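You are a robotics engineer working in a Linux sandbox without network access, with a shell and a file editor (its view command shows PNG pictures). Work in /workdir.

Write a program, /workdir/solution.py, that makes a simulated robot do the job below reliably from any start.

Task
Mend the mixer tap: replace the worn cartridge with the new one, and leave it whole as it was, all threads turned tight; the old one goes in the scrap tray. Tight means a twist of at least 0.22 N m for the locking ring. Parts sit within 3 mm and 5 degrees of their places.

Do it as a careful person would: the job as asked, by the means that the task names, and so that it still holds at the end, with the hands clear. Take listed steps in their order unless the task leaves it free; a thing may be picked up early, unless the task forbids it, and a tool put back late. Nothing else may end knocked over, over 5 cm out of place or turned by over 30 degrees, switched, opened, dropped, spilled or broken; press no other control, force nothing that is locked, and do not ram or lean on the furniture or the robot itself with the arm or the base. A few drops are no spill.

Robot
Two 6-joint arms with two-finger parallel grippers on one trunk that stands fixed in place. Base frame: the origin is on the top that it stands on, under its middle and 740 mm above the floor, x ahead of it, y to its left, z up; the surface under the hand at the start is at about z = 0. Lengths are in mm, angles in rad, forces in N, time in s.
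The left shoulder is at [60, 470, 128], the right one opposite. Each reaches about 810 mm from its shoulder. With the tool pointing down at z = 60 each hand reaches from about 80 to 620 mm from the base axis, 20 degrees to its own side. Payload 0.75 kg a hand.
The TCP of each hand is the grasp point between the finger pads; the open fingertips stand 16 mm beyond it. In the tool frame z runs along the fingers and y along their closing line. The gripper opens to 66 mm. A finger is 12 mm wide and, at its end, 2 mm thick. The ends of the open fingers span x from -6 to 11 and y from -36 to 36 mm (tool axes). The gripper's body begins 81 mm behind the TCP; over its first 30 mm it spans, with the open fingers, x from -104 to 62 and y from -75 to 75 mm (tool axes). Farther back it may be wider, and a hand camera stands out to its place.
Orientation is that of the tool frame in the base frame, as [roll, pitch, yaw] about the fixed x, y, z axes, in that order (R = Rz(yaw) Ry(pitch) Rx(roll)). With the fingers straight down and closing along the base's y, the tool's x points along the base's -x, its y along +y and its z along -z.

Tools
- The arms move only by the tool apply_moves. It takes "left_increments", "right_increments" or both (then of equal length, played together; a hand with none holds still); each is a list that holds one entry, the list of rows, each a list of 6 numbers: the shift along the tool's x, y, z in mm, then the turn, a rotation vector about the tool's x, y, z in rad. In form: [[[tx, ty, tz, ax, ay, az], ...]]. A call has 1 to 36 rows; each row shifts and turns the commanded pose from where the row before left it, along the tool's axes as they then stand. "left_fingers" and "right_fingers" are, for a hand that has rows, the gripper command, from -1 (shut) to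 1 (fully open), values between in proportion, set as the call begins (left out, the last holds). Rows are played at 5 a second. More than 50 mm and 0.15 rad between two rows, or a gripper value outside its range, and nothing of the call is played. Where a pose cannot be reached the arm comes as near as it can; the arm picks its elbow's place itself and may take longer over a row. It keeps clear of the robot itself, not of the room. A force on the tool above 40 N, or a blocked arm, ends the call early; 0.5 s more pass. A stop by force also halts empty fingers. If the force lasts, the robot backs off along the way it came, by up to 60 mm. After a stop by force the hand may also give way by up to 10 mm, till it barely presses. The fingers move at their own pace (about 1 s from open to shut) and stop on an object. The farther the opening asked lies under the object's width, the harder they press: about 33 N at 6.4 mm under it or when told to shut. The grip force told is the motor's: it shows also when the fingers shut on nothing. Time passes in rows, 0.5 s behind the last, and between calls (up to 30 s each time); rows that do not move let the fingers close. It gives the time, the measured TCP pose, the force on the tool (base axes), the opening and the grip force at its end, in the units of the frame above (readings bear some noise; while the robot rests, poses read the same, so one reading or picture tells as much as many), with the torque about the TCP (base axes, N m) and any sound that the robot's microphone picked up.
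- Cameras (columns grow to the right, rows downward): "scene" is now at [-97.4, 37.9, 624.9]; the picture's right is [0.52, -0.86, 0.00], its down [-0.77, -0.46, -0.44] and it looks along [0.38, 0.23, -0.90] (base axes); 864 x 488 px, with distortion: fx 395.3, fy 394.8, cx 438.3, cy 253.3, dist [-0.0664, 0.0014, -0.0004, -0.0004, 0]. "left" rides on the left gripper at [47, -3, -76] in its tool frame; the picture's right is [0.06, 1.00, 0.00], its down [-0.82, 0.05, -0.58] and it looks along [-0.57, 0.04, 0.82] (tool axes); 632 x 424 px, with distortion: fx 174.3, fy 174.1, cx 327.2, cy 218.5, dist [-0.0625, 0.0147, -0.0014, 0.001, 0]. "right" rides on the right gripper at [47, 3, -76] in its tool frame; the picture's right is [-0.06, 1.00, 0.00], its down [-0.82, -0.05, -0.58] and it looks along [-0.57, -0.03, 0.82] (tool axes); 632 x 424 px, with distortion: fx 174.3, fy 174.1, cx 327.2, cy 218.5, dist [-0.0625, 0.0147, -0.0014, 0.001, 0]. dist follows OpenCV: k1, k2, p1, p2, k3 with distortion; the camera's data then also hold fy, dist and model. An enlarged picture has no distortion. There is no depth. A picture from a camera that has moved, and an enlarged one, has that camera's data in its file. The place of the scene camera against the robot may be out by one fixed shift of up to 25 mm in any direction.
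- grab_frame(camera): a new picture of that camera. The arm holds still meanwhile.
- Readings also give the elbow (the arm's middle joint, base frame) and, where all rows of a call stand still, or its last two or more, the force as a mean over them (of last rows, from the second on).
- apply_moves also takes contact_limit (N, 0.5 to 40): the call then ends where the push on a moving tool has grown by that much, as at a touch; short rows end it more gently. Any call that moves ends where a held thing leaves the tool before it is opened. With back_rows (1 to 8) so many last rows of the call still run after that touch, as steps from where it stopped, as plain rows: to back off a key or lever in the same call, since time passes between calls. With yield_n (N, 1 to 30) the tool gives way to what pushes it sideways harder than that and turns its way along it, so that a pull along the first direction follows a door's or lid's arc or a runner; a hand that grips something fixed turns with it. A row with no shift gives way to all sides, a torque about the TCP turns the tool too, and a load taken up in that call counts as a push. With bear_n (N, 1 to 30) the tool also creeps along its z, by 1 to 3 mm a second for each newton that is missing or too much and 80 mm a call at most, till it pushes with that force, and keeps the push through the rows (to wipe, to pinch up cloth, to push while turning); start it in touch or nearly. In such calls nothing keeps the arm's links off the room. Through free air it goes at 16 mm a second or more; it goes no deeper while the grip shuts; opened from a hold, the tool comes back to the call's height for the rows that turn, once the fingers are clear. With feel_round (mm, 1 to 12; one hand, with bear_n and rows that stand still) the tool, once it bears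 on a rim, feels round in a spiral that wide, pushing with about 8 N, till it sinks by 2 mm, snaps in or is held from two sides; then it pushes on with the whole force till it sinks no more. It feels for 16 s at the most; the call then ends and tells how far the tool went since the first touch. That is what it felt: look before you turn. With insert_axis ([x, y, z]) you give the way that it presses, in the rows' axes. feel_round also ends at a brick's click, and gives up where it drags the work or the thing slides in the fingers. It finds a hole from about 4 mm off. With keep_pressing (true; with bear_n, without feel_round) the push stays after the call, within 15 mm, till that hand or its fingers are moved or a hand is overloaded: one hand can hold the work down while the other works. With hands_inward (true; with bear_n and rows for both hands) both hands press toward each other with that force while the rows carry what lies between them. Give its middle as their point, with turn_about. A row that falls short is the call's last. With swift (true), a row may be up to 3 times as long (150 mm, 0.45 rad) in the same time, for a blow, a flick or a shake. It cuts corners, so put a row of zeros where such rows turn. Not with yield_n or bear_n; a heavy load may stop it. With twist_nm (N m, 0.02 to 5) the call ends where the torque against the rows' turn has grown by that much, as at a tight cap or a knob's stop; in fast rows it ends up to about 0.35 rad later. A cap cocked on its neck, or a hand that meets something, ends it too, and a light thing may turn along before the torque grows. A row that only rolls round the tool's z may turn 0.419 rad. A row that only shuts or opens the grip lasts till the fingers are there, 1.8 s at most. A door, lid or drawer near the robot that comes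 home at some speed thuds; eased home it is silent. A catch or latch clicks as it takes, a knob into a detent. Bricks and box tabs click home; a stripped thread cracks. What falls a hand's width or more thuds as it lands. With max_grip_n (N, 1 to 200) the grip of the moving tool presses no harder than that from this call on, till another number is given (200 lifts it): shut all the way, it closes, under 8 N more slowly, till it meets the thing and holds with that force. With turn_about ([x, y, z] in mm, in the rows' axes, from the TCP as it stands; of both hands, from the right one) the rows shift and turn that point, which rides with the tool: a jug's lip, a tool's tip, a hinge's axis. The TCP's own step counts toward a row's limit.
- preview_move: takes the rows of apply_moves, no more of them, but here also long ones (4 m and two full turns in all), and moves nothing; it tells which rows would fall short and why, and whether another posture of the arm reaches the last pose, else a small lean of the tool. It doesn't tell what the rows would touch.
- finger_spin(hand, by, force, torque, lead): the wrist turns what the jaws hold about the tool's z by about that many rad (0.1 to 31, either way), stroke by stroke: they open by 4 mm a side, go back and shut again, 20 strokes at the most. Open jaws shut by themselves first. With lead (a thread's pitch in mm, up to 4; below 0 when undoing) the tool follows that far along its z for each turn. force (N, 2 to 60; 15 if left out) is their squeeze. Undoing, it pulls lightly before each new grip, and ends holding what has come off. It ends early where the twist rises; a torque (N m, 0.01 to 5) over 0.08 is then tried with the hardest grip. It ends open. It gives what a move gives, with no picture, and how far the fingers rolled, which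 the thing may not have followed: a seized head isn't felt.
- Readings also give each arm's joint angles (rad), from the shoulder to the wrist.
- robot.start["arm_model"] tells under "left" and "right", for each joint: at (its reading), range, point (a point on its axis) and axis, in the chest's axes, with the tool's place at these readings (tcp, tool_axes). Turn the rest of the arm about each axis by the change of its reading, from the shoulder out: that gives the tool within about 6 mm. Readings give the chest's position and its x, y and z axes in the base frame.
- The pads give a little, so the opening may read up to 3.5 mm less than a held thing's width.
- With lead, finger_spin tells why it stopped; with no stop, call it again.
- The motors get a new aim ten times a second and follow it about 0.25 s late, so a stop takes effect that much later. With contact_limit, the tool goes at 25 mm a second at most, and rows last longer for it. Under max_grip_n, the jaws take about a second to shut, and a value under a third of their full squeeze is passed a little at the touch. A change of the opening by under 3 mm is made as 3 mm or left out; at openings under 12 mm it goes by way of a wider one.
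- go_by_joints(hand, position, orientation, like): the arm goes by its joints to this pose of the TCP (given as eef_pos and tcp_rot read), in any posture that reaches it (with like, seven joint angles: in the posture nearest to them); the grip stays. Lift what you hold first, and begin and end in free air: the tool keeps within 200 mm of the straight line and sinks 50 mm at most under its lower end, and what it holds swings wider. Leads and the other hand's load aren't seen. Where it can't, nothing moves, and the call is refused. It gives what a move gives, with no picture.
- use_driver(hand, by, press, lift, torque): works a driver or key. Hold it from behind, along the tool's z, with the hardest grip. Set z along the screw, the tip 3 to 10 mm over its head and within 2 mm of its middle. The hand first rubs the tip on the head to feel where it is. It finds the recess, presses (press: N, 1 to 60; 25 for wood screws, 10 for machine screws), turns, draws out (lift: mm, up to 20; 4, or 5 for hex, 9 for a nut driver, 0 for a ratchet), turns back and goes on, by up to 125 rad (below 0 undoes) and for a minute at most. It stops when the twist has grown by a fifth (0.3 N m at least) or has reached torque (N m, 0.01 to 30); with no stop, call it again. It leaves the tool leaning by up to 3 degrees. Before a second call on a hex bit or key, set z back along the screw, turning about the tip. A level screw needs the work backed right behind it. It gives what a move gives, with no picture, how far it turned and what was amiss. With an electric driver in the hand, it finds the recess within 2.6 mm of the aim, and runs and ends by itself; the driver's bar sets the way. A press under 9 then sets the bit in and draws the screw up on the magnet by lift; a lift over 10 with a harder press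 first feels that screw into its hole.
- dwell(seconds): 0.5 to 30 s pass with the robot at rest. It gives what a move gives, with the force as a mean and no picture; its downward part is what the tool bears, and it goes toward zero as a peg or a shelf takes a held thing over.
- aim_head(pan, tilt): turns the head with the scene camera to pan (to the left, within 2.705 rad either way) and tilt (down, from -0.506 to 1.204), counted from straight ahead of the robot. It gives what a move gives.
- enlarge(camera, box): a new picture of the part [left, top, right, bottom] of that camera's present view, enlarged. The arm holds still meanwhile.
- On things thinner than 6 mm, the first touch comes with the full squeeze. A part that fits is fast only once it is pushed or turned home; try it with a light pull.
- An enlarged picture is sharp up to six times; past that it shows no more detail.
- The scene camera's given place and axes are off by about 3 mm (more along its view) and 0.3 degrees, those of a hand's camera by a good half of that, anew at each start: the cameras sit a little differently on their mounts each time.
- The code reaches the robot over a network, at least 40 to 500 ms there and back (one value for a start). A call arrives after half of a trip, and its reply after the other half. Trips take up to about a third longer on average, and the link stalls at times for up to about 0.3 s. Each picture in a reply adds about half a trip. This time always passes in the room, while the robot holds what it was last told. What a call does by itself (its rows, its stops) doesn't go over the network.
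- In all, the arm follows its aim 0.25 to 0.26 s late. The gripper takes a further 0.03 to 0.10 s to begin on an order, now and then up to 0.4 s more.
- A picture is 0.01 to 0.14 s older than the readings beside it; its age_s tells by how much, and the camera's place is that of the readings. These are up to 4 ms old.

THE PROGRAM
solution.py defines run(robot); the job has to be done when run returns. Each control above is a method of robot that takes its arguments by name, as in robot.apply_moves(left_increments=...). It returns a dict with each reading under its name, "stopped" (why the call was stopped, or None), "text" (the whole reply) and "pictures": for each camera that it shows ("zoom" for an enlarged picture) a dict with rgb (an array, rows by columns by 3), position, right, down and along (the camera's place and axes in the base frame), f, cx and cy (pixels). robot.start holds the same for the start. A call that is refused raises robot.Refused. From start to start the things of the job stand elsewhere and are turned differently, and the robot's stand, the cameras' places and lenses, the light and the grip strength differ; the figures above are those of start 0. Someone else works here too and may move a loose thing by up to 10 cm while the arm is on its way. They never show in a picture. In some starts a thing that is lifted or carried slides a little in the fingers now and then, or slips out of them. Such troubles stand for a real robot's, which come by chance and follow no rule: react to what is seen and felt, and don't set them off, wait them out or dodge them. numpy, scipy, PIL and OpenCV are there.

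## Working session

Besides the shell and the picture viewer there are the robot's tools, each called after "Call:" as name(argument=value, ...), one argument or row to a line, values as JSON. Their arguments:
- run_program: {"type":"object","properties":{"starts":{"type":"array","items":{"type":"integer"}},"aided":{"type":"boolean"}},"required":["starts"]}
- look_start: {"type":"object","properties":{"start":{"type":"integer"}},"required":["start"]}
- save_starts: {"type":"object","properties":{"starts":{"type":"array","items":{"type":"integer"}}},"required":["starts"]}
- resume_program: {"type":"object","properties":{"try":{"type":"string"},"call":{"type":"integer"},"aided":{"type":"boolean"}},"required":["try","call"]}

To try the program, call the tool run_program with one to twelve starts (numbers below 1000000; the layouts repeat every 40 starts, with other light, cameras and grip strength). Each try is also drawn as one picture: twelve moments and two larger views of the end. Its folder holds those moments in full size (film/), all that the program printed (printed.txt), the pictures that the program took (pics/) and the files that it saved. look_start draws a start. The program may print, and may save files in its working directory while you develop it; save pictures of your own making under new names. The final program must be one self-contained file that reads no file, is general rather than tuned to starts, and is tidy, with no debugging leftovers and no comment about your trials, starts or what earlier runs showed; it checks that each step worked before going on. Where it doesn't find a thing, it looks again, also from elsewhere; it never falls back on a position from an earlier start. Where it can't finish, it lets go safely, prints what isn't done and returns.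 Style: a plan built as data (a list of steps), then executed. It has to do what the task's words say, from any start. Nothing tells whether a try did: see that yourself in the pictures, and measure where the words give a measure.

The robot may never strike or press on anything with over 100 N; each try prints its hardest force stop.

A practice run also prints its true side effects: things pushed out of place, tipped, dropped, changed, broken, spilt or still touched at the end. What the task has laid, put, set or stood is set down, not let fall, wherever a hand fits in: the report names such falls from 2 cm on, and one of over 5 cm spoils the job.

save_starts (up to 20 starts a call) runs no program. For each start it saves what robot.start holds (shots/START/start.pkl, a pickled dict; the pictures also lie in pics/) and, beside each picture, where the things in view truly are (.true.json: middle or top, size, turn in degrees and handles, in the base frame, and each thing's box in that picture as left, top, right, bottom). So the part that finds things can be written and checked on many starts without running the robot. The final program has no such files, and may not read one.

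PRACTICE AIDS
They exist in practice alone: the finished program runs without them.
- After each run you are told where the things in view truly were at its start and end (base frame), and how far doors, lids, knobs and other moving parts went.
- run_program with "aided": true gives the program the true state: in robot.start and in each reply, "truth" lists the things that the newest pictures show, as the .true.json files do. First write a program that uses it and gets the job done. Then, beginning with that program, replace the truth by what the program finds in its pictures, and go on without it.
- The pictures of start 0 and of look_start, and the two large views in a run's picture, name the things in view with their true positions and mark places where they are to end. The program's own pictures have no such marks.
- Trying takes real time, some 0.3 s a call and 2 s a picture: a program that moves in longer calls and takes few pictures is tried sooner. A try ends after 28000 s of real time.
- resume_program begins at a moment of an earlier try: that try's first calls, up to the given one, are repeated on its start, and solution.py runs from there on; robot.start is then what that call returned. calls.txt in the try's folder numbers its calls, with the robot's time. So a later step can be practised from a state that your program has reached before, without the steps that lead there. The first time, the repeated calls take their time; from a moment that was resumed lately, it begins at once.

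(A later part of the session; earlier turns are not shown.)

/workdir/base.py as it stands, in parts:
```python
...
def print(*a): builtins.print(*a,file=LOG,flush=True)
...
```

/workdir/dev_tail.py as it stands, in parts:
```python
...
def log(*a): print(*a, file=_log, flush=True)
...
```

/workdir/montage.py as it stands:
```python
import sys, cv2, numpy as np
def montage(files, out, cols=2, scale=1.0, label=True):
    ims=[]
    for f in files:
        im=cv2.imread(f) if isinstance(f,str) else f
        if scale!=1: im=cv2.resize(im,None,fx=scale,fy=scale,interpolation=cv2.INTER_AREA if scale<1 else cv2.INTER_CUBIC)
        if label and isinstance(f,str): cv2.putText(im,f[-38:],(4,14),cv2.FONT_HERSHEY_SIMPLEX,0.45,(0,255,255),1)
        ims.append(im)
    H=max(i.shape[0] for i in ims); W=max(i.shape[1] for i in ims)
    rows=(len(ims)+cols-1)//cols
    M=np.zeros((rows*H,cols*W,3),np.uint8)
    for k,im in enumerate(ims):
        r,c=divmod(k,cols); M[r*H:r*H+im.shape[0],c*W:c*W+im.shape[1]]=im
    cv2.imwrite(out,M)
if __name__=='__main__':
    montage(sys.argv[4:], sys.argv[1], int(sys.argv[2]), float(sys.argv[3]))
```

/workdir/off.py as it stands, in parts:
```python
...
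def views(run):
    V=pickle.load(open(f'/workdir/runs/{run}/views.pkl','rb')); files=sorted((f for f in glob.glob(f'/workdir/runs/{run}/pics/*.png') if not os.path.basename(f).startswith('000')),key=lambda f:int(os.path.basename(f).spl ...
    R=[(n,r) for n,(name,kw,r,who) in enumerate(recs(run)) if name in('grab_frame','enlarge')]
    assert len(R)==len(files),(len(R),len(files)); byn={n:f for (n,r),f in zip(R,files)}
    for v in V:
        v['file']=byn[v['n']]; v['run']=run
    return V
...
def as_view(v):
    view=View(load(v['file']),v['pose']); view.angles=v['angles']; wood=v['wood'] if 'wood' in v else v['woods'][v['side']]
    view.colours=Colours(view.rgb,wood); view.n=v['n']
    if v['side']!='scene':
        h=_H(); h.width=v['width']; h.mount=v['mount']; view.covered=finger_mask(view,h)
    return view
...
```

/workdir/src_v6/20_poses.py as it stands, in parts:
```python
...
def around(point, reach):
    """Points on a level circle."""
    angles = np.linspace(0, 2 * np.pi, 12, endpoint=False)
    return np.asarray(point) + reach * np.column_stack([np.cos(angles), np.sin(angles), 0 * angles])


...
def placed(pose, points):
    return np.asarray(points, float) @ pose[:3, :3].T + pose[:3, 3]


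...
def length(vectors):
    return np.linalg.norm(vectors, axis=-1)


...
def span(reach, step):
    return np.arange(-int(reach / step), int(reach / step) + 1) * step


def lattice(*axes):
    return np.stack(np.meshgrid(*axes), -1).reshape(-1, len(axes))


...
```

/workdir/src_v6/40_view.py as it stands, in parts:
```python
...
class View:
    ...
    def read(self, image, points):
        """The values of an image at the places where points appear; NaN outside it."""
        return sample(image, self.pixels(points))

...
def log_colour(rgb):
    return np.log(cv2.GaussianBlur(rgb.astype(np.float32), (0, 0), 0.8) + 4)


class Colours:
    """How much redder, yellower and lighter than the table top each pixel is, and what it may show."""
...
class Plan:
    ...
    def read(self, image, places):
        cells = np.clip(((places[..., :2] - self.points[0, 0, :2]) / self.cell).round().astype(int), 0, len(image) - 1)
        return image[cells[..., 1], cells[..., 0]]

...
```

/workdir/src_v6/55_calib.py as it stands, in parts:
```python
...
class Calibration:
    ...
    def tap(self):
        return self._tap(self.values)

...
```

```bash
cd /workdir; cat off.py; sed -i "s/; v=V\[0\]; view/\n    if not V: continue\n    v=V[0]; view/" t2.py; timeout 500 python3 t2.py
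```

```text
"""offline helpers: loads the program's parts into this namespace"""
import glob,json,pickle,sys,os
for _f in sorted(glob.glob('/workdir/src/[1-8]*.py')): exec(compile(open(_f).read(),_f,'exec'))
from scipy.optimize import least_squares
from plot import panel,save
from montage import montage
np.set_printoptions(precision=2, suppress=True, linewidth=190)
def load(path):
    path=path.replace('.png','').replace('.json',''); d=json.load(open(path+'.json')); d['rgb']=cv2.imread(path+'.png')[:,:,::-1].copy(); return d
def recs(run):
    out=[]; f=open(f'/workdir/runs/{run}/rec.pkl','rb')
    while True:
        try: out.append(pickle.load(f))
        except (EOFError,pickle.UnpicklingError): return out
class Stub:
    def __init__(s,start): s.start=start
def shot(s): return pickle.load(open(f'/workdir/shots/{s}/start.pkl','rb'))
def things(s): return {t['name']:t for c in ('scene','left','right') for t in json.load(open(f'/workdir/shots/{s}/pics/000_{c}.true.json'))['things']}
def draw(view,sets,box=None,scale=1.5,gamma=0.7,text=''):
    x0,y0,x1,y1=box or (0,0,*view.size); c=cv2.resize(view.rgb[y0:y1,x0:x1,::-1],None,fx=scale,fy=scale,interpolation=cv2.INTER_CUBIC); c=np.clip(255*(c/255.)**gamma,0,255).astype(np.uint8)
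    for uv,col in zip(sets,[(0,255,0),(0,0,255),(255,0,255),(255,255,0),(0,255,255)]*5):
        for u,v in (np.reshape(uv,(-1,2))-[x0,y0]+.5)*scale-.5:
            if 0<=u<c.shape[1] and 0<=v<c.shape[0]: cv2.circle(c,(int(round(u)),int(round(v))),1,col,-1)
    cv2.putText(c,text,(4,16),0,0.5,(0,255,255),1)
    return c
def views(run):
    V=pickle.load(open(f'/workdir/runs/{run}/views.pkl','rb')); files=sorted((f for f in glob.glob(f'/workdir/runs/{run}/pics/*.png') if not os.path.basename(f).startswith('000')),key=lambda f:int(os.path.basename(f).split('_')[0]))
    R=[(n,r) for n,(name,kw,r,who) in enumerate(recs(run)) if name in('grab_frame','enlarge')]
    assert len(R)==len(files),(len(R),len(files)); byn={n:f for (n,r),f in zip(R,files)}
    for v in V:
        v['file']=byn[v['n']]; v['run']=run
    return V
def as_view_old(v):
    view=View(load(v['file']),v['pose']); view.angles=v['angles']; return view
class _H: pass
def as_view(v):
    view=View(load(v['file']),v['pose']); view.angles=v['angles']; wood=v['wood'] if 'wood' in v else v['woods'][v['side']]
    view.colours=Colours(view.rgb,wood); view.n=v['n']
    if v['side']!='scene':
        h=_H(); h.width=v['width']; h.mount=v['mount']; view.covered=finger_mask(view,h)
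    return view
def overlay(view,part,pose,size=400,text=''):
    m=Match(view,part); uv=[view.pixels(placed(pose,m._visible(pose,e)[0])) for e in (m._round_edges(pose),part.corners)]; c=view.pixels(part.bounds(pose,8)); lo=np.clip(c.min(0)-15,0,view.size-20).astype(int); hi=np.clip(c.max(0)+15,lo+20,view.size).astype(int)
    return draw(view,uv,(*lo,*hi),size/(hi-lo).max(),text=text)
PARTS={p.name:p for p in (LEVER,RING,WORN,NEW)}
def job_of(run, upto=10**6, side=None):
    """rebuilds a Job from a recorded run (true chains uncorrected)"""
    R=recs(run); V=views(run); start=dict(R[0][2]); 
    for c in start['pictures']: start['pictures'][c]['rgb']=cv2.imread(f'/workdir/runs/{run}/pics/000_{c}.png')[:,:,::-1] if os.path.exists(f'/workdir/runs/{run}/pics/000_{c}.png') else np.zeros((424,632,3),np.uint8)
    job=Job(Stub(start)); V=[v for v in V if v['n']<=upto]; last=V[-1]; job.tap=last['tap']; job.places={PARTS[k]:v for k,v in last['places'].items()}
    ov=[v for v in V if v['side']=='scene' and v['who'].startswith('calibrate')]; later=[v for v in views(run) if v['side']=='scene' and v['n']>ov[-1]['n']]
    shift=later[0]['pose'][:3,3]-load(later[0]['file'])['position'] if later else np.zeros(3); ov=[as_view(v) for v in ov][::-1]
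    for view in ov: view.pose=frame(shift)@view.pose
    job.table=Table(ov,job.tap,job.hands)
    for h in job.hands: h.hurdle=job.table.hurdle
    job.hand=job.hands[[v for v in V if v['side']!='scene'][0]['side']=='right']
    return job
def photos(*runs):
    """(run, part, truth, whole view record, zoom view record) of fallen parts"""
    import re,ast
    out=[]
    for d in sorted(d for r in runs for d in glob.glob(f'/workdir/runs/{r}_*')):
        run=os.path.basename(d); V={v['n']:v for v in views(run)}; truth=None
        for l in open(d+'/log.txt'):
            if l.startswith('TRUE'): truth=ast.literal_eval(l[5:])
            m=re.match(r'PHOTO (.*) (\d+)$',l)
            if m and int(m[2])+1 in V: out.append((run,PARTS[m[1]],truth,V[int(m[2])],V[int(m[2])+1]))
    return out
27 166  152 0.20 0.30 |  159 0.19 0.31  |  159 0.19 0.31  |  144 0.20 0.33  clip 0.00 True
27 167  178 0.20 0.34 |  178 0.21 0.35  |  196 0.20 0.33  |  196 0.20 0.33  clip 0.06 True
27 168  155 0.23 0.36 |  159 0.24 0.36  |  159 0.24 0.36  |  153 0.25 0.38  clip 0.00 True
27 169  145 0.19 0.31 |  159 0.18 0.31  |  159 0.18 0.31  |  158 0.18 0.31  clip 0.00 True
27 170  178 0.20 0.31 |  175 0.20 0.32  |  201 0.19 0.29  |  201 0.19 0.29  clip 0.07 True
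27 171  160 0.19 0.35 |  176 0.19 0.34  |  176 0.19 0.34  |  176 0.19 0.34  clip 0.00 True
27 172  106 0.24 0.37 |  158 0.20 0.32* |  158 0.20 0.32* |  158 0.20 0.32* clip 0.00 True
27 173  161 0.14 0.27 |  197 0.12 0.25  |  224 0.09 0.26* |  109 0.16 0.31  clip 0.02 True
28 174  120 0.20 0.36 |  175 0.16 0.30* |  175 0.16 0.30* |  175 0.16 0.30* clip 0.00 True
28 175   93 0.19 0.35 |  193 0.14 0.28* |  193 0.14 0.28* |  192 0.14 0.28* clip 0.00 True
28 176  167 0.21 0.33 |  138 0.23 0.36  |  182 0.20 0.30  |  145 0.22 0.36  clip 0.05 True
28 177  141 0.16 0.32 |  151 0.16 0.29  |  151 0.16 0.29  |  151 0.16 0.29  clip 0.00 True
28 179  129 0.24 0.40 |  145 0.23 0.35  |  145 0.23 0.35  |  145 0.23 0.35  clip 0.00 True
28 98  147 0.16 0.33 |  188 0.15 0.32  |  188 0.15 0.32  |  188 0.15 0.32  clip 0.00 True
28 99  162 0.20 0.35 |  181 0.20 0.32  |  181 0.20 0.32  |  180 0.20 0.33  clip 0.00 True
31 121  103 0.25 0.35 |  173 0.19 0.28* |  173 0.19 0.28* |  173 0.19 0.28* clip 0.00 True
31 122  143 0.20 0.36 |  145 0.21 0.36  |  145 0.21 0.36  |  145 0.21 0.36  clip 0.00 True
31 132  114 0.24 0.36 |  199 0.18 0.30* |  199 0.18 0.30* |  199 0.18 0.30* clip 0.00 True
31 178  174 0.19 0.33 |  187 0.20 0.33  |  200 0.20 0.33  |  200 0.20 0.33  clip 0.07 True
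31 56  217 0.15 0.29 |  141 0.18 0.34* |  142 0.18 0.34* |  142 0.18 0.34* clip 0.15 True
31 82  145 0.18 0.29 |  156 0.18 0.28  |  156 0.18 0.28  |  155 0.18 0.28  clip 0.00 True
31 95  115 0.20 0.30 |  184 0.14 0.24* |  184 0.14 0.24* |  184 0.14 0.24* clip 0.00 True
31 96  214 0.19 0.28 |  155 0.22 0.32  |  162 0.21 0.32  |  160 0.21 0.32  clip 0.20 True
32 133  193 0.18 0.30 |  153 0.20 0.36* |  153 0.20 0.36* |  152 0.20 0.36* clip 0.12 True
32 134  130 0.19 0.34 |  204 0.14 0.26* |  210 0.14 0.26* |  209 0.14 0.26* clip 0.04 True
32 135  108 0.23 0.34 |  165 0.19 0.29* |  165 0.19 0.29* |  165 0.19 0.29* clip 0.00 True
32 136  161 0.21 0.30 |  189 0.19 0.29  |  189 0.19 0.29  |  141 0.22 0.35* clip 0.00 True
32 137  152 0.19 0.32 |  168 0.17 0.28  |  168 0.17 0.28  |  142 0.20 0.35  clip 0.00 True
32 138  176 0.14 0.29 |  202 0.11 0.30  |  202 0.11 0.30  |  201 0.12 0.30  clip 0.00 True
33 122  144 0.20 0.36 |  145 0.21 0.36  |  145 0.21 0.36  |  145 0.21 0.36  clip 0.00 True
33 138  177 0.14 0.29 |  203 0.11 0.30  |  203 0.11 0.30  |  203 0.11 0.30  clip 0.00 True
33 139  160 0.17 0.26 |  175 0.16 0.23  |  176 0.16 0.23  |  175 0.16 0.23  clip 0.00 True
33 178  172 0.20 0.35 |  187 0.20 0.33  |  204 0.20 0.32  |  201 0.20 0.33  clip 0.07 True
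33 200  142 0.21 0.36 |  155 0.21 0.36  |  155 0.21 0.36  |  153 0.22 0.36  clip 0.00 True
33 56  215 0.15 0.29 |  142 0.18 0.34  |  143 0.18 0.34  |  143 0.18 0.34  clip 0.15 True
33 95  115 0.19 0.31 |  185 0.14 0.24* |  185 0.14 0.24* |  185 0.14 0.24* clip 0.00 True
33 96  215 0.18 0.28 |  152 0.22 0.32  |  156 0.22 0.32  |  155 0.22 0.32  clip 0.20 True
34 20  108 0.20 0.32 |  158 0.16 0.27* |  158 0.16 0.27* |  157 0.16 0.28* clip 0.00 True
34 21  174 0.24 0.38 |  170 0.15 0.19* |  172 0.15 0.19* |  141 0.26 0.43  clip 0.13 True
34 22  186 0.10 0.28 |  207 0.10 0.28  |  207 0.10 0.28  |  145 0.13 0.32  clip 0.00 True
34 23  167 0.24 0.35 |  132 0.26 0.39  |  236 0.09 0.30* |  128 0.26 0.40  clip 0.09 True
34 24  163 0.18 0.35 |  175 0.16 0.31  |  175 0.16 0.31  |  172 0.17 0.32  clip 0.00 True
34 25   96 0.24 0.40 |  151 0.19 0.35* |  151 0.19 0.35* |  150 0.19 0.35* clip 0.00 True
34 26  100 0.25 0.34 |  165 0.20 0.28* |  165 0.20 0.28* |  165 0.20 0.28* clip 0.00 True
34 27  163 0.18 0.28 |  182 0.19 0.29  |  182 0.19 0.29  |  182 0.19 0.29  clip 0.00 True
```

```bash
cd /workdir; cat > t2.py <<'EOF'
from off import *
def variant(view,clip_red,power):
    rgb=view.rgb; log=log_colour(rgb)
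    red, yellow = log[..., 0] - log[..., 1], log[..., 1] - log[..., 2]
    likely = (log[..., 1] > 4.1) & (yellow > 0.16) & (yellow < 0.6) & ((rgb.max(2) if clip_red else rgb[...,1]) < 250)
    votes, reds, yellows = np.histogram2d(red[likely], yellow[likely], [60, 44], [[0, 0.6], [0.16, 0.6]], weights=(np.exp(log[..., 1])**2 * yellow**power)[likely])
    row, column = np.unravel_index(gaussian_filter(votes, 2).argmax(), votes.shape)
    alike = likely & (np.hypot(red - reds[row], yellow - yellows[column]) < 0.06)
    return np.median(log[alike], axis=0)
f=lambda w:'%4.0f %.2f %.2f'%(np.exp(w[1]),w[0]-w[1],w[1]-w[2])
rows=[]
for d in sorted(glob.glob('runs/02[78]_*')+glob.glob('runs/03[1-4]_*')):
    run=os.path.basename(d); V=[v for v in views(run) if v['side']!='scene']
    if not V: continue
    v=V[0]; view=as_view(v)
    v2=[w for w in V if w['who'].startswith('calibrate')][-1]; tap=[w for w in V][-1]['tap']; view2=as_view(v2)
    g=lattice(span(72,3),span(62,3),[40.0]); g=g[length(g[:,:2])>40]; stone=placed(tap,g)
    pts=np.vstack([around(tap[:3,3],r) for r in range(125,170,1)]); pts=pts[pts[:,0]<tap[0,3]+40]
    line=run[1:].replace('_start',' '); row=[]
    for a,b in ((True,2),(True,3),(True,4),(False,4)):
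        w=variant(view,a,b); c=Colours(view2.rgb,w)
        s=np.nanmean(view2.read(c.grey*1.0,stone)[view2.read(view2.covered,stone)==0]); t=np.nanmean(view2.read(c.wood*1.0,pts)[view2.read(view2.covered,pts)==0])
        line+=' | %s s%.2f t%.2f'%(f(w),s,t); row.append((s,t))
    print(line); rows.append(row)
print(np.nanmean(rows,0).T, np.nanmin(rows,0).T)
EOF
timeout 550 python3 t2.py 2>&1 | grep -v Warn
```

```text
27 166 |  159 0.19 0.31 s0.93 t0.84 |  159 0.19 0.31 s0.93 t0.84 |  144 0.20 0.33 s0.94 t0.84 |  144 0.20 0.33 s0.94 t0.84
27 167 |  178 0.21 0.35 s0.94 t0.90 |  172 0.21 0.35 s0.95 t0.90 |  165 0.22 0.37 s0.95 t0.90 |  196 0.20 0.33 s0.94 t0.90
27 168 |  159 0.24 0.36 s0.95 t0.69 |  159 0.24 0.36 s0.95 t0.69 |  153 0.25 0.38 s0.95 t0.66 |  153 0.25 0.38 s0.95 t0.66
27 169 |  159 0.18 0.31 s0.94 t0.81 |  158 0.18 0.31 s0.94 t0.80 |  158 0.18 0.31 s0.94 t0.80 |  158 0.18 0.31 s0.94 t0.80
27 170 |  175 0.20 0.32 s0.92 t1.00 |  131 0.23 0.34 s0.93 t1.00 |  125 0.24 0.35 s0.94 t1.00 |  201 0.19 0.29 s0.90 t1.00
27 171 |  176 0.19 0.34 s0.93 t0.83 |  176 0.19 0.34 s0.93 t0.83 |  176 0.19 0.34 s0.93 t0.83 |  176 0.19 0.34 s0.93 t0.83
27 172 |  158 0.20 0.32 s0.95 t0.78 |  158 0.20 0.32 s0.95 t0.78 |  158 0.20 0.32 s0.95 t0.78 |  158 0.20 0.32 s0.95 t0.78
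27 173 |  197 0.12 0.25 s0.90 t1.00 |  197 0.12 0.25 s0.90 t1.00 |  108 0.16 0.31 s0.94 t1.00 |  109 0.16 0.31 s0.94 t1.00
28 174 |  175 0.16 0.30 s0.94 t0.79 |  175 0.16 0.30 s0.94 t0.79 |  175 0.16 0.30 s0.94 t0.79 |  175 0.16 0.30 s0.94 t0.79
28 175 |  193 0.14 0.28 s0.93 t0.79 |  192 0.14 0.28 s0.93 t0.79 |  192 0.14 0.28 s0.93 t0.79 |  192 0.14 0.28 s0.93 t0.79
28 176 |  138 0.23 0.36 s0.94 t0.87 |  138 0.23 0.36 s0.94 t0.87 |  138 0.23 0.36 s0.94 t0.87 |  145 0.22 0.36 s0.94 t0.88
28 177 |  151 0.16 0.29 s0.94 t0.92 |  151 0.16 0.29 s0.94 t0.92 |  151 0.16 0.29 s0.94 t0.91 |  151 0.16 0.29 s0.94 t0.91
28 179 |  145 0.23 0.35 s0.95 t0.94 |  145 0.23 0.35 s0.95 t0.94 |  145 0.23 0.35 s0.95 t0.94 |  145 0.23 0.35 s0.95 t0.94
28 98 |  188 0.15 0.32 s0.92 t1.00 |  188 0.15 0.32 s0.92 t1.00 |  188 0.15 0.32 s0.92 t1.00 |  188 0.15 0.32 s0.92 t1.00
28 99 |  181 0.20 0.32 s0.96 t0.91 |  181 0.20 0.32 s0.96 t0.91 |  180 0.20 0.33 s0.96 t0.91 |  180 0.20 0.33 s0.96 t0.91
31 121 |  173 0.19 0.28 s0.89 t0.83 |  173 0.19 0.28 s0.89 t0.83 |  173 0.19 0.28 s0.89 t0.83 |  173 0.19 0.28 s0.89 t0.83
31 122 |  145 0.21 0.36 s0.93 t1.00 |  145 0.21 0.36 s0.93 t1.00 |  145 0.21 0.36 s0.93 t1.00 |  145 0.21 0.36 s0.93 t1.00
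31 132 |  199 0.18 0.30 s0.96 t0.91 |  199 0.18 0.30 s0.96 t0.91 |  199 0.18 0.30 s0.96 t0.91 |  199 0.18 0.30 s0.96 t0.91
31 178 |  187 0.20 0.33 s0.92 t1.00 |  187 0.20 0.33 s0.92 t1.00 |  175 0.20 0.33 s0.92 t1.00 |  200 0.20 0.33 s0.92 t1.00
31 56 |  141 0.18 0.34 s0.95 t0.92 |  141 0.18 0.34 s0.95 t0.92 |  141 0.18 0.34 s0.95 t0.92 |  142 0.18 0.34 s0.95 t0.92
31 82 |  156 0.18 0.28 s0.94 t0.79 |  156 0.18 0.28 s0.94 t0.79 |  155 0.18 0.28 s0.95 t0.79 |  155 0.18 0.28 s0.95 t0.79
31 95 |  184 0.14 0.24 s0.96 t0.91 |  184 0.14 0.24 s0.96 t0.91 |  184 0.14 0.24 s0.96 t0.91 |  184 0.14 0.24 s0.96 t0.91
31 96 |  155 0.22 0.32 s0.95 t1.00 |  155 0.22 0.32 s0.95 t1.00 |  155 0.22 0.32 s0.95 t1.00 |  160 0.21 0.32 s0.95 t1.00
32 133 |  153 0.20 0.36 s0.94 t0.87 |  153 0.20 0.36 s0.94 t0.87 |  152 0.20 0.36 s0.94 t0.86 |  152 0.20 0.36 s0.94 t0.86
32 134 |  204 0.14 0.26 s0.93 t0.78 |  204 0.14 0.26 s0.93 t0.78 |  204 0.14 0.26 s0.93 t0.78 |  209 0.14 0.26 s0.93 t0.78
32 135 |  165 0.19 0.29 s0.94 t0.78 |  165 0.19 0.29 s0.94 t0.78 |  165 0.19 0.29 s0.94 t0.78 |  165 0.19 0.29 s0.94 t0.78
32 136 |  189 0.19 0.29 s0.93 t1.00 |  141 0.22 0.35 s0.95 t1.00 |  141 0.22 0.35 s0.95 t1.00 |  141 0.22 0.35 s0.95 t1.00
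32 137 |  168 0.17 0.28 s0.92 t1.00 |  145 0.19 0.34 s0.96 t1.00 |  142 0.20 0.35 s0.96 t1.00 |  142 0.20 0.35 s0.96 t1.00
32 138 |  202 0.11 0.30 s0.92 t1.00 |  201 0.12 0.30 s0.92 t1.00 |  201 0.12 0.30 s0.92 t1.00 |  201 0.12 0.30 s0.92 t1.00
33 122 |  145 0.21 0.36 s0.93 t1.00 |  145 0.21 0.36 s0.93 t1.00 |  145 0.21 0.36 s0.93 t1.00 |  145 0.21 0.36 s0.93 t1.00
33 138 |  203 0.11 0.30 s0.92 t1.00 |  203 0.11 0.30 s0.92 t1.00 |  203 0.11 0.30 s0.92 t1.00 |  203 0.11 0.30 s0.92 t1.00
33 139 |  175 0.16 0.23 s0.93 t1.00 |  175 0.16 0.23 s0.93 t1.00 |  175 0.16 0.23 s0.93 t1.00 |  175 0.16 0.23 s0.93 t1.00
33 178 |  187 0.20 0.33 s0.93 t1.00 |  174 0.20 0.34 s0.93 t1.00 |  165 0.20 0.35 s0.94 t1.00 |  201 0.20 0.33 s0.93 t1.00
33 200 |  155 0.21 0.36 s0.93 t1.00 |  155 0.21 0.36 s0.93 t1.00 |  153 0.22 0.36 s0.93 t1.00 |  153 0.22 0.36 s0.93 t1.00
33 56 |  142 0.18 0.34 s0.96 t0.93 |  142 0.18 0.34 s0.96 t0.93 |  142 0.18 0.34 s0.96 t0.93 |  143 0.18 0.34 s0.96 t0.93
33 95 |  185 0.14 0.24 s0.95 t0.78 |  185 0.14 0.24 s0.95 t0.78 |  185 0.14 0.24 s0.95 t0.78 |  185 0.14 0.24 s0.95 t0.78
33 96 |  152 0.22 0.32 s0.95 t1.00 |  152 0.22 0.32 s0.95 t1.00 |  152 0.22 0.32 s0.95 t1.00 |  155 0.22 0.32 s0.95 t1.00
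34 20 |  158 0.16 0.27 s0.95 t0.78 |  158 0.16 0.27 s0.95 t0.78 |  157 0.16 0.28 s0.95 t0.78 |  157 0.16 0.28 s0.95 t0.78
34 21 |  170 0.15 0.19 s0.01 t1.00 |  141 0.26 0.43 s0.91 t0.96 |  141 0.26 0.43 s0.91 t0.96 |  141 0.26 0.43 s0.91 t0.96
34 22 |  207 0.10 0.28 s0.92 t1.00 |  145 0.13 0.32 s0.94 t1.00 |  145 0.13 0.32 s0.94 t1.00 |  145 0.13 0.32 s0.94 t1.00
34 23 |  132 0.26 0.39 s0.95 t1.00 |  132 0.26 0.39 s0.95 t1.00 |  128 0.26 0.40 s0.95 t1.00 |  128 0.26 0.40 s0.95 t1.00
34 24 |  175 0.16 0.31 s0.92 t1.00 |  175 0.16 0.31 s0.92 t1.00 |  172 0.17 0.32 s0.93 t1.00 |  172 0.17 0.32 s0.93 t1.00
34 25 |  151 0.19 0.35 s0.94 t0.79 |  151 0.19 0.35 s0.94 t0.79 |  150 0.19 0.35 s0.94 t0.79 |  150 0.19 0.35 s0.94 t0.79
34 26 |  165 0.20 0.28 s0.91 t0.89 |  165 0.20 0.28 s0.91 t0.89 |  165 0.20 0.28 s0.91 t0.89 |  165 0.20 0.28 s0.91 t0.89
34 27 |  182 0.19 0.29 s0.92 t1.00 |  182 0.19 0.29 s0.92 t1.00 |  182 0.19 0.29 s0.92 t1.00 |  182 0.19 0.29 s0.92 t1.00
[[0.92 0.94 0.94 0.94]
 [0.91 0.91 0.91 0.91]] [[0.01 0.89 0.89 0.89]
 [0.69 0.69 0.66 0.66]]
```

```bash
cd /workdir; cat src/57_parts.py src/58_match.py
```

```text
# ---------------------------------------------------------------- the parts

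STEEPEST = 0.72                     # the slant of the tool when it puts a part down


class Part:
    """A part of the tap: where it sits, how it looks and how it is held.

    seat is the height of its foot on the tap and clear the lift that frees it from there.
    grip is the height at which it is held, and width what the fingers then read.
    drums are its solid pieces, rims and corners its round and straight edges, flanks the drums whose sides stand out
    against the ground, and faces circles on it with the colour they have.
    Once it has fallen over, it shows its sides and under_rims too, and its cores have their colours from wherever
    they are seen. It is then held at one of its waists, clear of its spurs.
    """

    tilt_cost = 150                 # room, in mm per rad, that has to be gained by a slanting grip
    grip_yaws = np.radians(np.arange(0, 360, 15))
    corners, flanks, spurs = NO_EDGES, [], np.zeros((0, 4))
    attitudes = turns(range(0, 360, 10), [0], range(0, 181, 15))

    def __init__(self, name):
        self.name = name
        self.trunk = self.bounds(np.eye(4), 0.4)
        self.hull = np.vstack([self.trunk, self.spurs[:, :3]])
        self.balls = balls([0, 0, self.radius / 2], [0, 0, max(self.height - self.radius, self.radius / 2)], self.radius + 2)

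    def grip_at(self, pose, yaw, tilt=0.0):
        """The tool's pose for holding the part where it stands; yaw is counted from the part's own."""
        return pose @ pointing_down([0, 0, self.grip], yaw) @ frame([0, 0, 0], rotation([0, tilt, 0]))

    def contour(self, eye):
        """The edges that the part may show to an eye on any side of it."""
        return joined(self.rims, self.under_rims, flank_lines(eye, self.sides))

    def lowest(self, poses, perched=False):
        """The height of the part's lowest point. Of a part that is perched on the tap, the spurs may hang lower."""
        return (poses[..., 2, :3] @ (self.trunk if perched else self.hull).T).min(-1) + poses[..., 2, 3]

    def alike(self, attitudes, attitude):
        """Whether the part looks about the same in each of some attitudes as in another one."""
        return length((attitudes - attitude) @ [0, 0, 1]) < 0.6

    def landing(self, held):
        """The attitude in which the part, held like this, is put down: on its foot, leaning if need be, on its side or top."""
        fingers = held[2, :3]
        slant = np.arccos(np.clip(-fingers[2], -1, 1))
        lean = np.pi if slant > 2.45 else np.pi / 2 if slant > STEEPEST + 0.36 else max(slant - STEEPEST, 0)
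        pose = frame([0, 0, 0], rotation(unit(np.cross(fingers, [0, 0, -1])) * lean))
        return raised(pose, -self.lowest(pose)) if lean else pose

    def tinted(self, view, pose):
        """Whether what stands at this pose has the colours that tell the part from things of like shape."""
        return True

    def blindness(self, yaw):
        """From 0 to 1, how badly the hand camera sees which way the part is turned in such a grip."""
        return 0.0

    def above(self, grip, gap):
        """The tool drawn back from a grip till the fingertips are that far over the part."""
        return backed(grip, self.height - self.grip + FINGERTIP + gap)

    def bounds(self, pose, margin):
        """Points round the part, for enlarging a picture."""
        return placed(pose, np.vstack([around([0, 0, z], radius + margin) for radius, *ends in self.drums for z in ends]))


class Lever(Part):
    seat, height, radius, clear = 155, 45, 22.5, 34
    grip, width, opening, grip_yaws = 23, 43.2, 64, [np.pi, 0]
    drums = [(20.3, 0, 34.9)]
    rims = circles((20.6, 35))
    corners = lines(0.65, *([[x, side * y, 36.1] for x, y in [(-3.05, 0.3), (3.05, 0.3), (3.05, 5), (-3.05, 5), (-3.05, 0.3)]]
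                          for side in (1, -1)))
    faces = {"grey": [(10, 35), (17, 35)]}
    middle, waists, sides = [25, 0, 25], [8, 12, 17], [(22.2, 0, 16), (21.3, 16, 33)]
    under_rims = circles((22.5, 0), (12.5, -0.2))
    arm = np.array([[22, 0, 29], [98, 0, 42.5]])
    cores = {"grey": np.vstack([circles((9, 10), (9, 25))[0][::4], np.linspace(*arm, 16)])}
    spurs = np.vstack([balls(*(arm + [0, 5, 0]), 3), balls(*(arm - [0, 5, 0]), 3)])
    attitudes = np.vstack([turns(range(0, 360, 6), [-35, 3, 40], range(0, 360, 45)), turns(range(0, 360, 8), [65], [-30, 0, 30])])

    def __init__(self, name):
        super().__init__(name)
        self.balls = np.vstack([self.balls, balls([20, 0, 32], [92, 0, 40], 11)])

    def alike(self, attitudes, attitude):
        return super().alike(attitudes, attitude) & (length((attitudes - attitude) @ [1, 0, 0]) < 0.25)

    def tinted(self, view, pose):
        return find_mark(view, placed(pose, MARK)[0], 20) is not None

    def contour(self, eye):
        aside = np.sign(np.cross(self.arm[1] - self.arm[0], eye - self.arm[0])) * [0, 7.5, 2.5]
        tip = self.arm[1] + [aside, -aside]
        return joined(super().contour(eye), lines(1.6, self.arm + aside, self.arm - aside), lines(0.6, tip))


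class Ring(Part):
    seat, height, radius, clear = 129, 25, 26.6, 60
    grip, width, opening = 21.5, 52, 66
    drums = [(26.3, 0, 22.6)]
    rims = circles((26.6, 0), (26.6, 22.7), (24.1, 25.2), (12.5, 25.2))
    faces = {"brass": [(18, 25.2), (25.4, 24), (26.6, 12)]}
    middle, waists, sides = [0, 0, 12.5], [7, 12, 17], [(26.6, 0, 22.7)]
    under_rims = circles((22.3, -0.2))
    cores = {"brass": circles((23, 12))[0][::4]}


class Cartridge(Part):
    seat, height, radius, clear = 112, 68, 20.5, 44
    grip, width, opening, tilt_cost = 60, 20.5, 40, 25
    drums = [(17.2, 0, 36.9), (10.7, 37, 48.9), (4.7, 49, 66.4)]
    flanks = [(17.5, 14, 36), (4.9, 51, 66)]
    middle, waists, sides = [0, 0, 30], [22, 51], [(17.5, 1, 37), (11.05, 38, 49), (4.9, 50, 66)]
    under_rims = circles((17, 0))
    attitudes = turns(range(0, 360, 10), [0], range(0, 121, 15))
    corners = lines(0.6, *([[x, side * y, 28] for x, y in [(-3.5, 17.4), (-3.5, 20.75), (3.5, 20.75), (3.5, 17.4)]]
                         for side in (1, -1)))

    def __init__(self, name, colour, band):
        super().__init__(name)
        self.rims = circles((17.5, band), (17.5, 37), (16.5, 38), (11.05, 38), (11.05, 49), (10, 50),
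                               (4.9, 50), (4.9, 66.5), (3.5, 68))
        self.faces = {colour: [(14, 38)], "brass": [(3.5, 54), (3.5, 61), (3.5, 67)]}
        self.cores = {colour: circles((9, 25))[0][::4], "brass": np.linspace([0, 0, 56], [0, 0, 66], 6)}

    def tinted(self, view, pose):
        shoulder = circles((14, 38))[0]
        shoulder = shoulder[~hidden(shoulder, (inverse(pose) @ view.pose)[:3, 3], self.drums)]
        tint = np.nanmedian(view.read(view.colours.redness + view.colours.yellowness, placed(pose, shoulder)))
        return tint < -0.55 if "blue" in self.faces else tint > -0.45

    def blindness(self, yaw):
        return np.cos(yaw) ** 2


MARK = np.array([[0, 0, HUB_TOP - Lever.seat]])
LEVER, RING = Lever("lever"), Ring("locking ring")
WORN, NEW = Cartridge("worn cartridge", "not_blue", 1), Cartridge("new cartridge", "blue", 12.5)


# ---------------------------------------------------------------- finding parts in pictures

GOOD_FIT = 0.58                     # the share of a part's outline that has to show in a picture


def nudged(pose, values):
    """A pose shifted and turned along its own axes."""
    return pose @ frame(values[:3], rotation(values[3:]))


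def moved(pose, shifts, turns, pivot):
    """Copies of a pose, each turned about a point and shifted."""
    poses = np.tile(pose, (len(shifts), 1, 1))
    turns = Rotation.from_rotvec(turns).as_matrix()
    poses[:, :3, :3] = turns @ pose[:3, :3]
    poses[:, :3, 3] = pivot + turns @ (pose[:3, 3] - pivot) + shifts
    return poses


def batches(poses):
    return np.array_split(poses, len(poses) // 1000 + 1)


class Match:
    """Lays the outline of a part over a picture."""

    def __init__(self, view, part):
        self.view, self.part = view, part
        self.mark = None            # the pixels of the lever's hot and cold mark
        self.slopes = {}
        log = np.log(view.rgb.astype(np.float32) + 12)
        self.channels = [log[..., 1], 1.5 * (log[..., 0] - log[..., 1]), 1.5 * (log[..., 1] - log[..., 2])]

    def grain(self, pose):
        """The size of a pixel at the part."""
        return length(placed(pose, [0, 0, self.part.height / 2]) - self.view.pose[:3, 3]) / self.view.focal[0]

    def _facing(self, pose, edges):
        """Those of the points, with their directions, that the part itself does not hide."""
        clear = ~hidden(edges[0], (inverse(pose) @ self.view.pose)[:3, 3], self.part.drums)
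        return edges[0][clear], edges[1][clear]

    def _round_edges(self, pose):
        return joined(self.part.rims, flank_lines((inverse(pose) @ self.view.pose)[:3, 3], self.part.flanks))

    def _visible(self, pose, edges):
        points, tangents = self._facing(pose, edges)
        clear = self.view.read(self.view.covered, placed(pose, points)) == 0
        return points[clear], tangents[clear]

    def _steps(self, blur):
        """The squares and the product of the picture's slopes along its rows and columns."""
        blur = max(1.0, round(2 * blur) / 2)
        if blur not in self.slopes:
            smooth = [cv2.GaussianBlur(channel, (0, 0), blur) for channel in self.channels]
            down, right = np.array([np.gradient(channel) for channel in smooth]).transpose(1, 0, 2, 3) * 2.5 * blur
            steps = self.slopes[blur] = np.dstack([(right * right).sum(0), (right * down).sum(0), (down * down).sum(0)])
            steps[self.view.covered > 0] = steps[[0, -1]] = steps[:, [0, -1]] = 0
        return self.slopes[blur]

    def _worth(self, steps, points, tangents):
        """For each point, from -1 to 1, how well the picture shows an edge that runs its way."""
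        pixels = self.view.pixels(points)
        x, y = np.moveaxis(unit(self.view.pixels(points + 0.1 * tangents) - pixels), -1, 0)
        column, row = np.moveaxis(np.clip(pixels.round().astype(int), 0, self.view.size - 1), -1, 0)
        xx, xy, yy = np.moveaxis(steps[row, column], -1, 0)
        across, along = np.sqrt(np.abs([xx * y * y - 2 * xy * x * y + yy * x * x, xx * x * x + 2 * xy * x * y + yy * y * y]))
        return (across - along) / (across + along + 0.15)

    def roundness(self, pose, poses, step):
        """How well the round edges fit at each of these poses, which lie near pose and about step apart."""
        points, tangents = (values[::3] for values in self._facing(pose, self._round_edges(pose)))
        steps = self._steps(0.5 * step / self.grain(pose))
        worth = self._worth(steps, each_placed(poses, points), tangents @ poses[:, :3, :3].swapaxes(1, 2))
        return worth.sum(1) / max(len(points), 1)

    def likeness(self, pose, poses):
        """For each of these poses near pose, the share of the part's least fitting face that has its colour."""
        eye, shares = (inverse(pose) @ self.view.pose)[:3, 3], []
        for colour, sizes in self.part.faces.items():
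            points = circles(*sizes)[0][::4]
            points = points[~hidden(points, eye, [drum for drum in self.part.drums if drum[1] > sizes[0][1] - 2])]
            pixels = self.view.pixels(each_placed(poses, points))
            open_to_view = sample(self.view.covered, pixels) == 0
            right = open_to_view & (sample(getattr(self.view.colours, colour), pixels) > 0.5)
            shares.append(right.sum(1) / np.maximum(open_to_view.sum(1), 0.3 * len(points)))
        return np.min(shares, axis=0)

    def fits(self, pose, poses, step):
        """How well the part fits at each of these poses, which lie near pose and about step apart."""
        scores = self.roundness(pose, poses, step) + 0.4 * self.likeness(pose, poses)
        if self.mark is None:
            return scores
        off = length(self.view.pixels(each_placed(poses, MARK))[:, 0] - self.mark.mean(0))
        return scores - 0.2 * off * self.grain(pose) / step

    def best_place(self, pose, axes, reaches):
        """The pose at which the round edges fit best, searched from coarse to fine.

        The reaches are: along the first and the second of the axes, along the line of sight, and round the second axis.
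        """
        middle, units = placed(pose, [0, 0, 0.7 * self.part.height]), np.array([1, 1, 2.5, 0.035])
        ways = np.array([axes[:3, 0], axes[:3, 1], unit(middle - self.view.pose[:3, 3])])
        values = lattice(*(span(reach, 2) for reach in reaches / units))
        for step in (2, 1, 0.5):
            poses = moved(pose, (values * units)[:, :3] @ ways, (values * units)[:, 3:] * ways[1], middle)
            scores = np.concatenate([self.fits(pose, batch, step) for batch in batches(poses)])
            near = lattice(*([-0.5, 0, 0.5] if reach else [0] for reach in reaches)) * step
            values = np.unique((values[np.argsort(-scores)[:50], None] + near).reshape(-1, 4), axis=0)
        return poses[scores.argmax()]

    def improved(self, pose, turn):
        """How well the part fits after a random search round a pose, with about this turn per mm, and its pose then."""
        chance = np.random.default_rng(0)
        for step in np.repeat([2, 1.2, 0.7], 3):
            middle, noise = placed(pose, self.part.middle), chance.normal(0, step, (300, 7)) * chance.random((300, 1))
            poses = moved(pose, noise[:, :3] + 3 * noise[:, 6:] * unit(middle - self.view.pose[:3, 3]), noise[:, 3:6] * turn, middle)
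            scores = self.fits(pose, poses, step)
            pose = poses[scores.argmax()]
        return scores.max(), pose

    def best_turn(self, pose, reach, doubt=0.0):
        """The pose turned about its axis so that the straight edges fit best."""
        if self.mark is not None:
            seen = mark_pose(self.view, self.mark, placed(pose, MARK)[0, 2])
            return pose @ upright([0, 0, 0], yaw_of(seen) - yaw_of(pose))
        steps, best = self._steps(0.25 / self.grain(pose)), (-np.inf, pose)
        for yaw in span(reach, 0.02) if len(self.part.corners[0]) else []:
            turned = pose @ upright([0, 0, 0], yaw)
            points, tangents = self._visible(turned, self.part.corners)
            worth = self._worth(steps, placed(turned, points), tangents @ turned[:3, :3].T).sum() / np.sqrt(len(points) + 10)
            best = max(best, (worth - doubt * abs(yaw), turned), key=lambda option: option[0])
        return best[1]

    def refine(self, pose, spread):
        """The pose that fits best, about spread away along the part's axes, and the share of the outline that it explains."""
        def misses(values):
            return edges.misses(inverse(nudged(pose, values)) @ self.view.pose)

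        values = np.zeros(6)
        outline = joined(self._round_edges(pose), self.part.corners)
        for reach in np.maximum(np.array([1.0, 0.6, 0.4]) / self.grain(pose), 2).round():
            points, tangents = self._visible(nudged(pose, values), outline)
            if len(points) < 50:
                return pose, 0.0
            edges = Edges(self.view, inverse(nudged(pose, values)) @ self.view.pose, points, tangents, self.channels, reach, 0.06)
            values = robust_fit(misses, values, np.array(spread, float), reach / 3)
        return nudged(pose, values), np.sum(np.abs(misses(values)) < max(1.0, 0.25 / self.grain(pose))) / len(points)

    def candidates(self, near, reach, count):
        """The places within reach of a pose that look most like the part standing there."""
        step = max(2.5, 2 * self.grain(near))
        shifts = lattice(span(reach, step), span(reach, step), [0])
        poses = moved(near, shifts, 0 * shifts, 0)
        scores = np.concatenate([self.likeness(near, batch) + 1.5 * self.roundness(near, batch, step) for batch in batches(poses)])
        for _ in range(count):
            best = poses[scores.argmax()]
            scores[length(poses[:, :3, 3] - best[:3, 3]) < 25] = -np.inf
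            yield best

    def standing(self, pose, reach, rise, lean=0.01):
        """The part's pose if it stands upright within reach of this one and within rise of its height; else None."""
        if self.part is LEVER:
            top = placed(pose, MARK)[0]
            self.mark = find_mark(self.view, top, reach + rise + 15)
            if self.mark is None:
                return None
            pose, reach = frame(mark_pose(self.view, self.mark, top[2])[:3, 3] - top) @ pose, 1
        pose = self.best_place(pose, np.eye(4), [reach, reach, 1.2 * rise, 0])
        if lean > 0.03:
            pose = self.improved(pose, lean)[1]
        pose, share = self.refine(self.best_turn(pose, np.pi / 2), [3, 3, 3, lean, lean, 0.1])
        return pose if share > GOOD_FIT and pose[2, 2] > 0.98 and self.part.tinted(self.view, pose) else None

    def in_fingers(self, tool, held):
        """The part's pose if the fingers hold it about like this; it may have slid and swung between them."""
        pose = tool @ held
        if self.part is LEVER:
            self.mark = find_mark(self.view, placed(pose, MARK)[0], 25)
        poses = [pose, self.best_place(pose, tool, [14, 2, 15, 0.36])]
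        turn = 0.3 * (self.part.blindness(yaw_of(held)) < 0.7)
        fits = [self.refine(self.best_turn(pose, turn, 5), [3, 3, 3, 0.03, 0.03, 0.05]) for pose in poses]
        pose, share = max(fits, key=lambda fit: fit[1])
        return pose if share > GOOD_FIT else None
```

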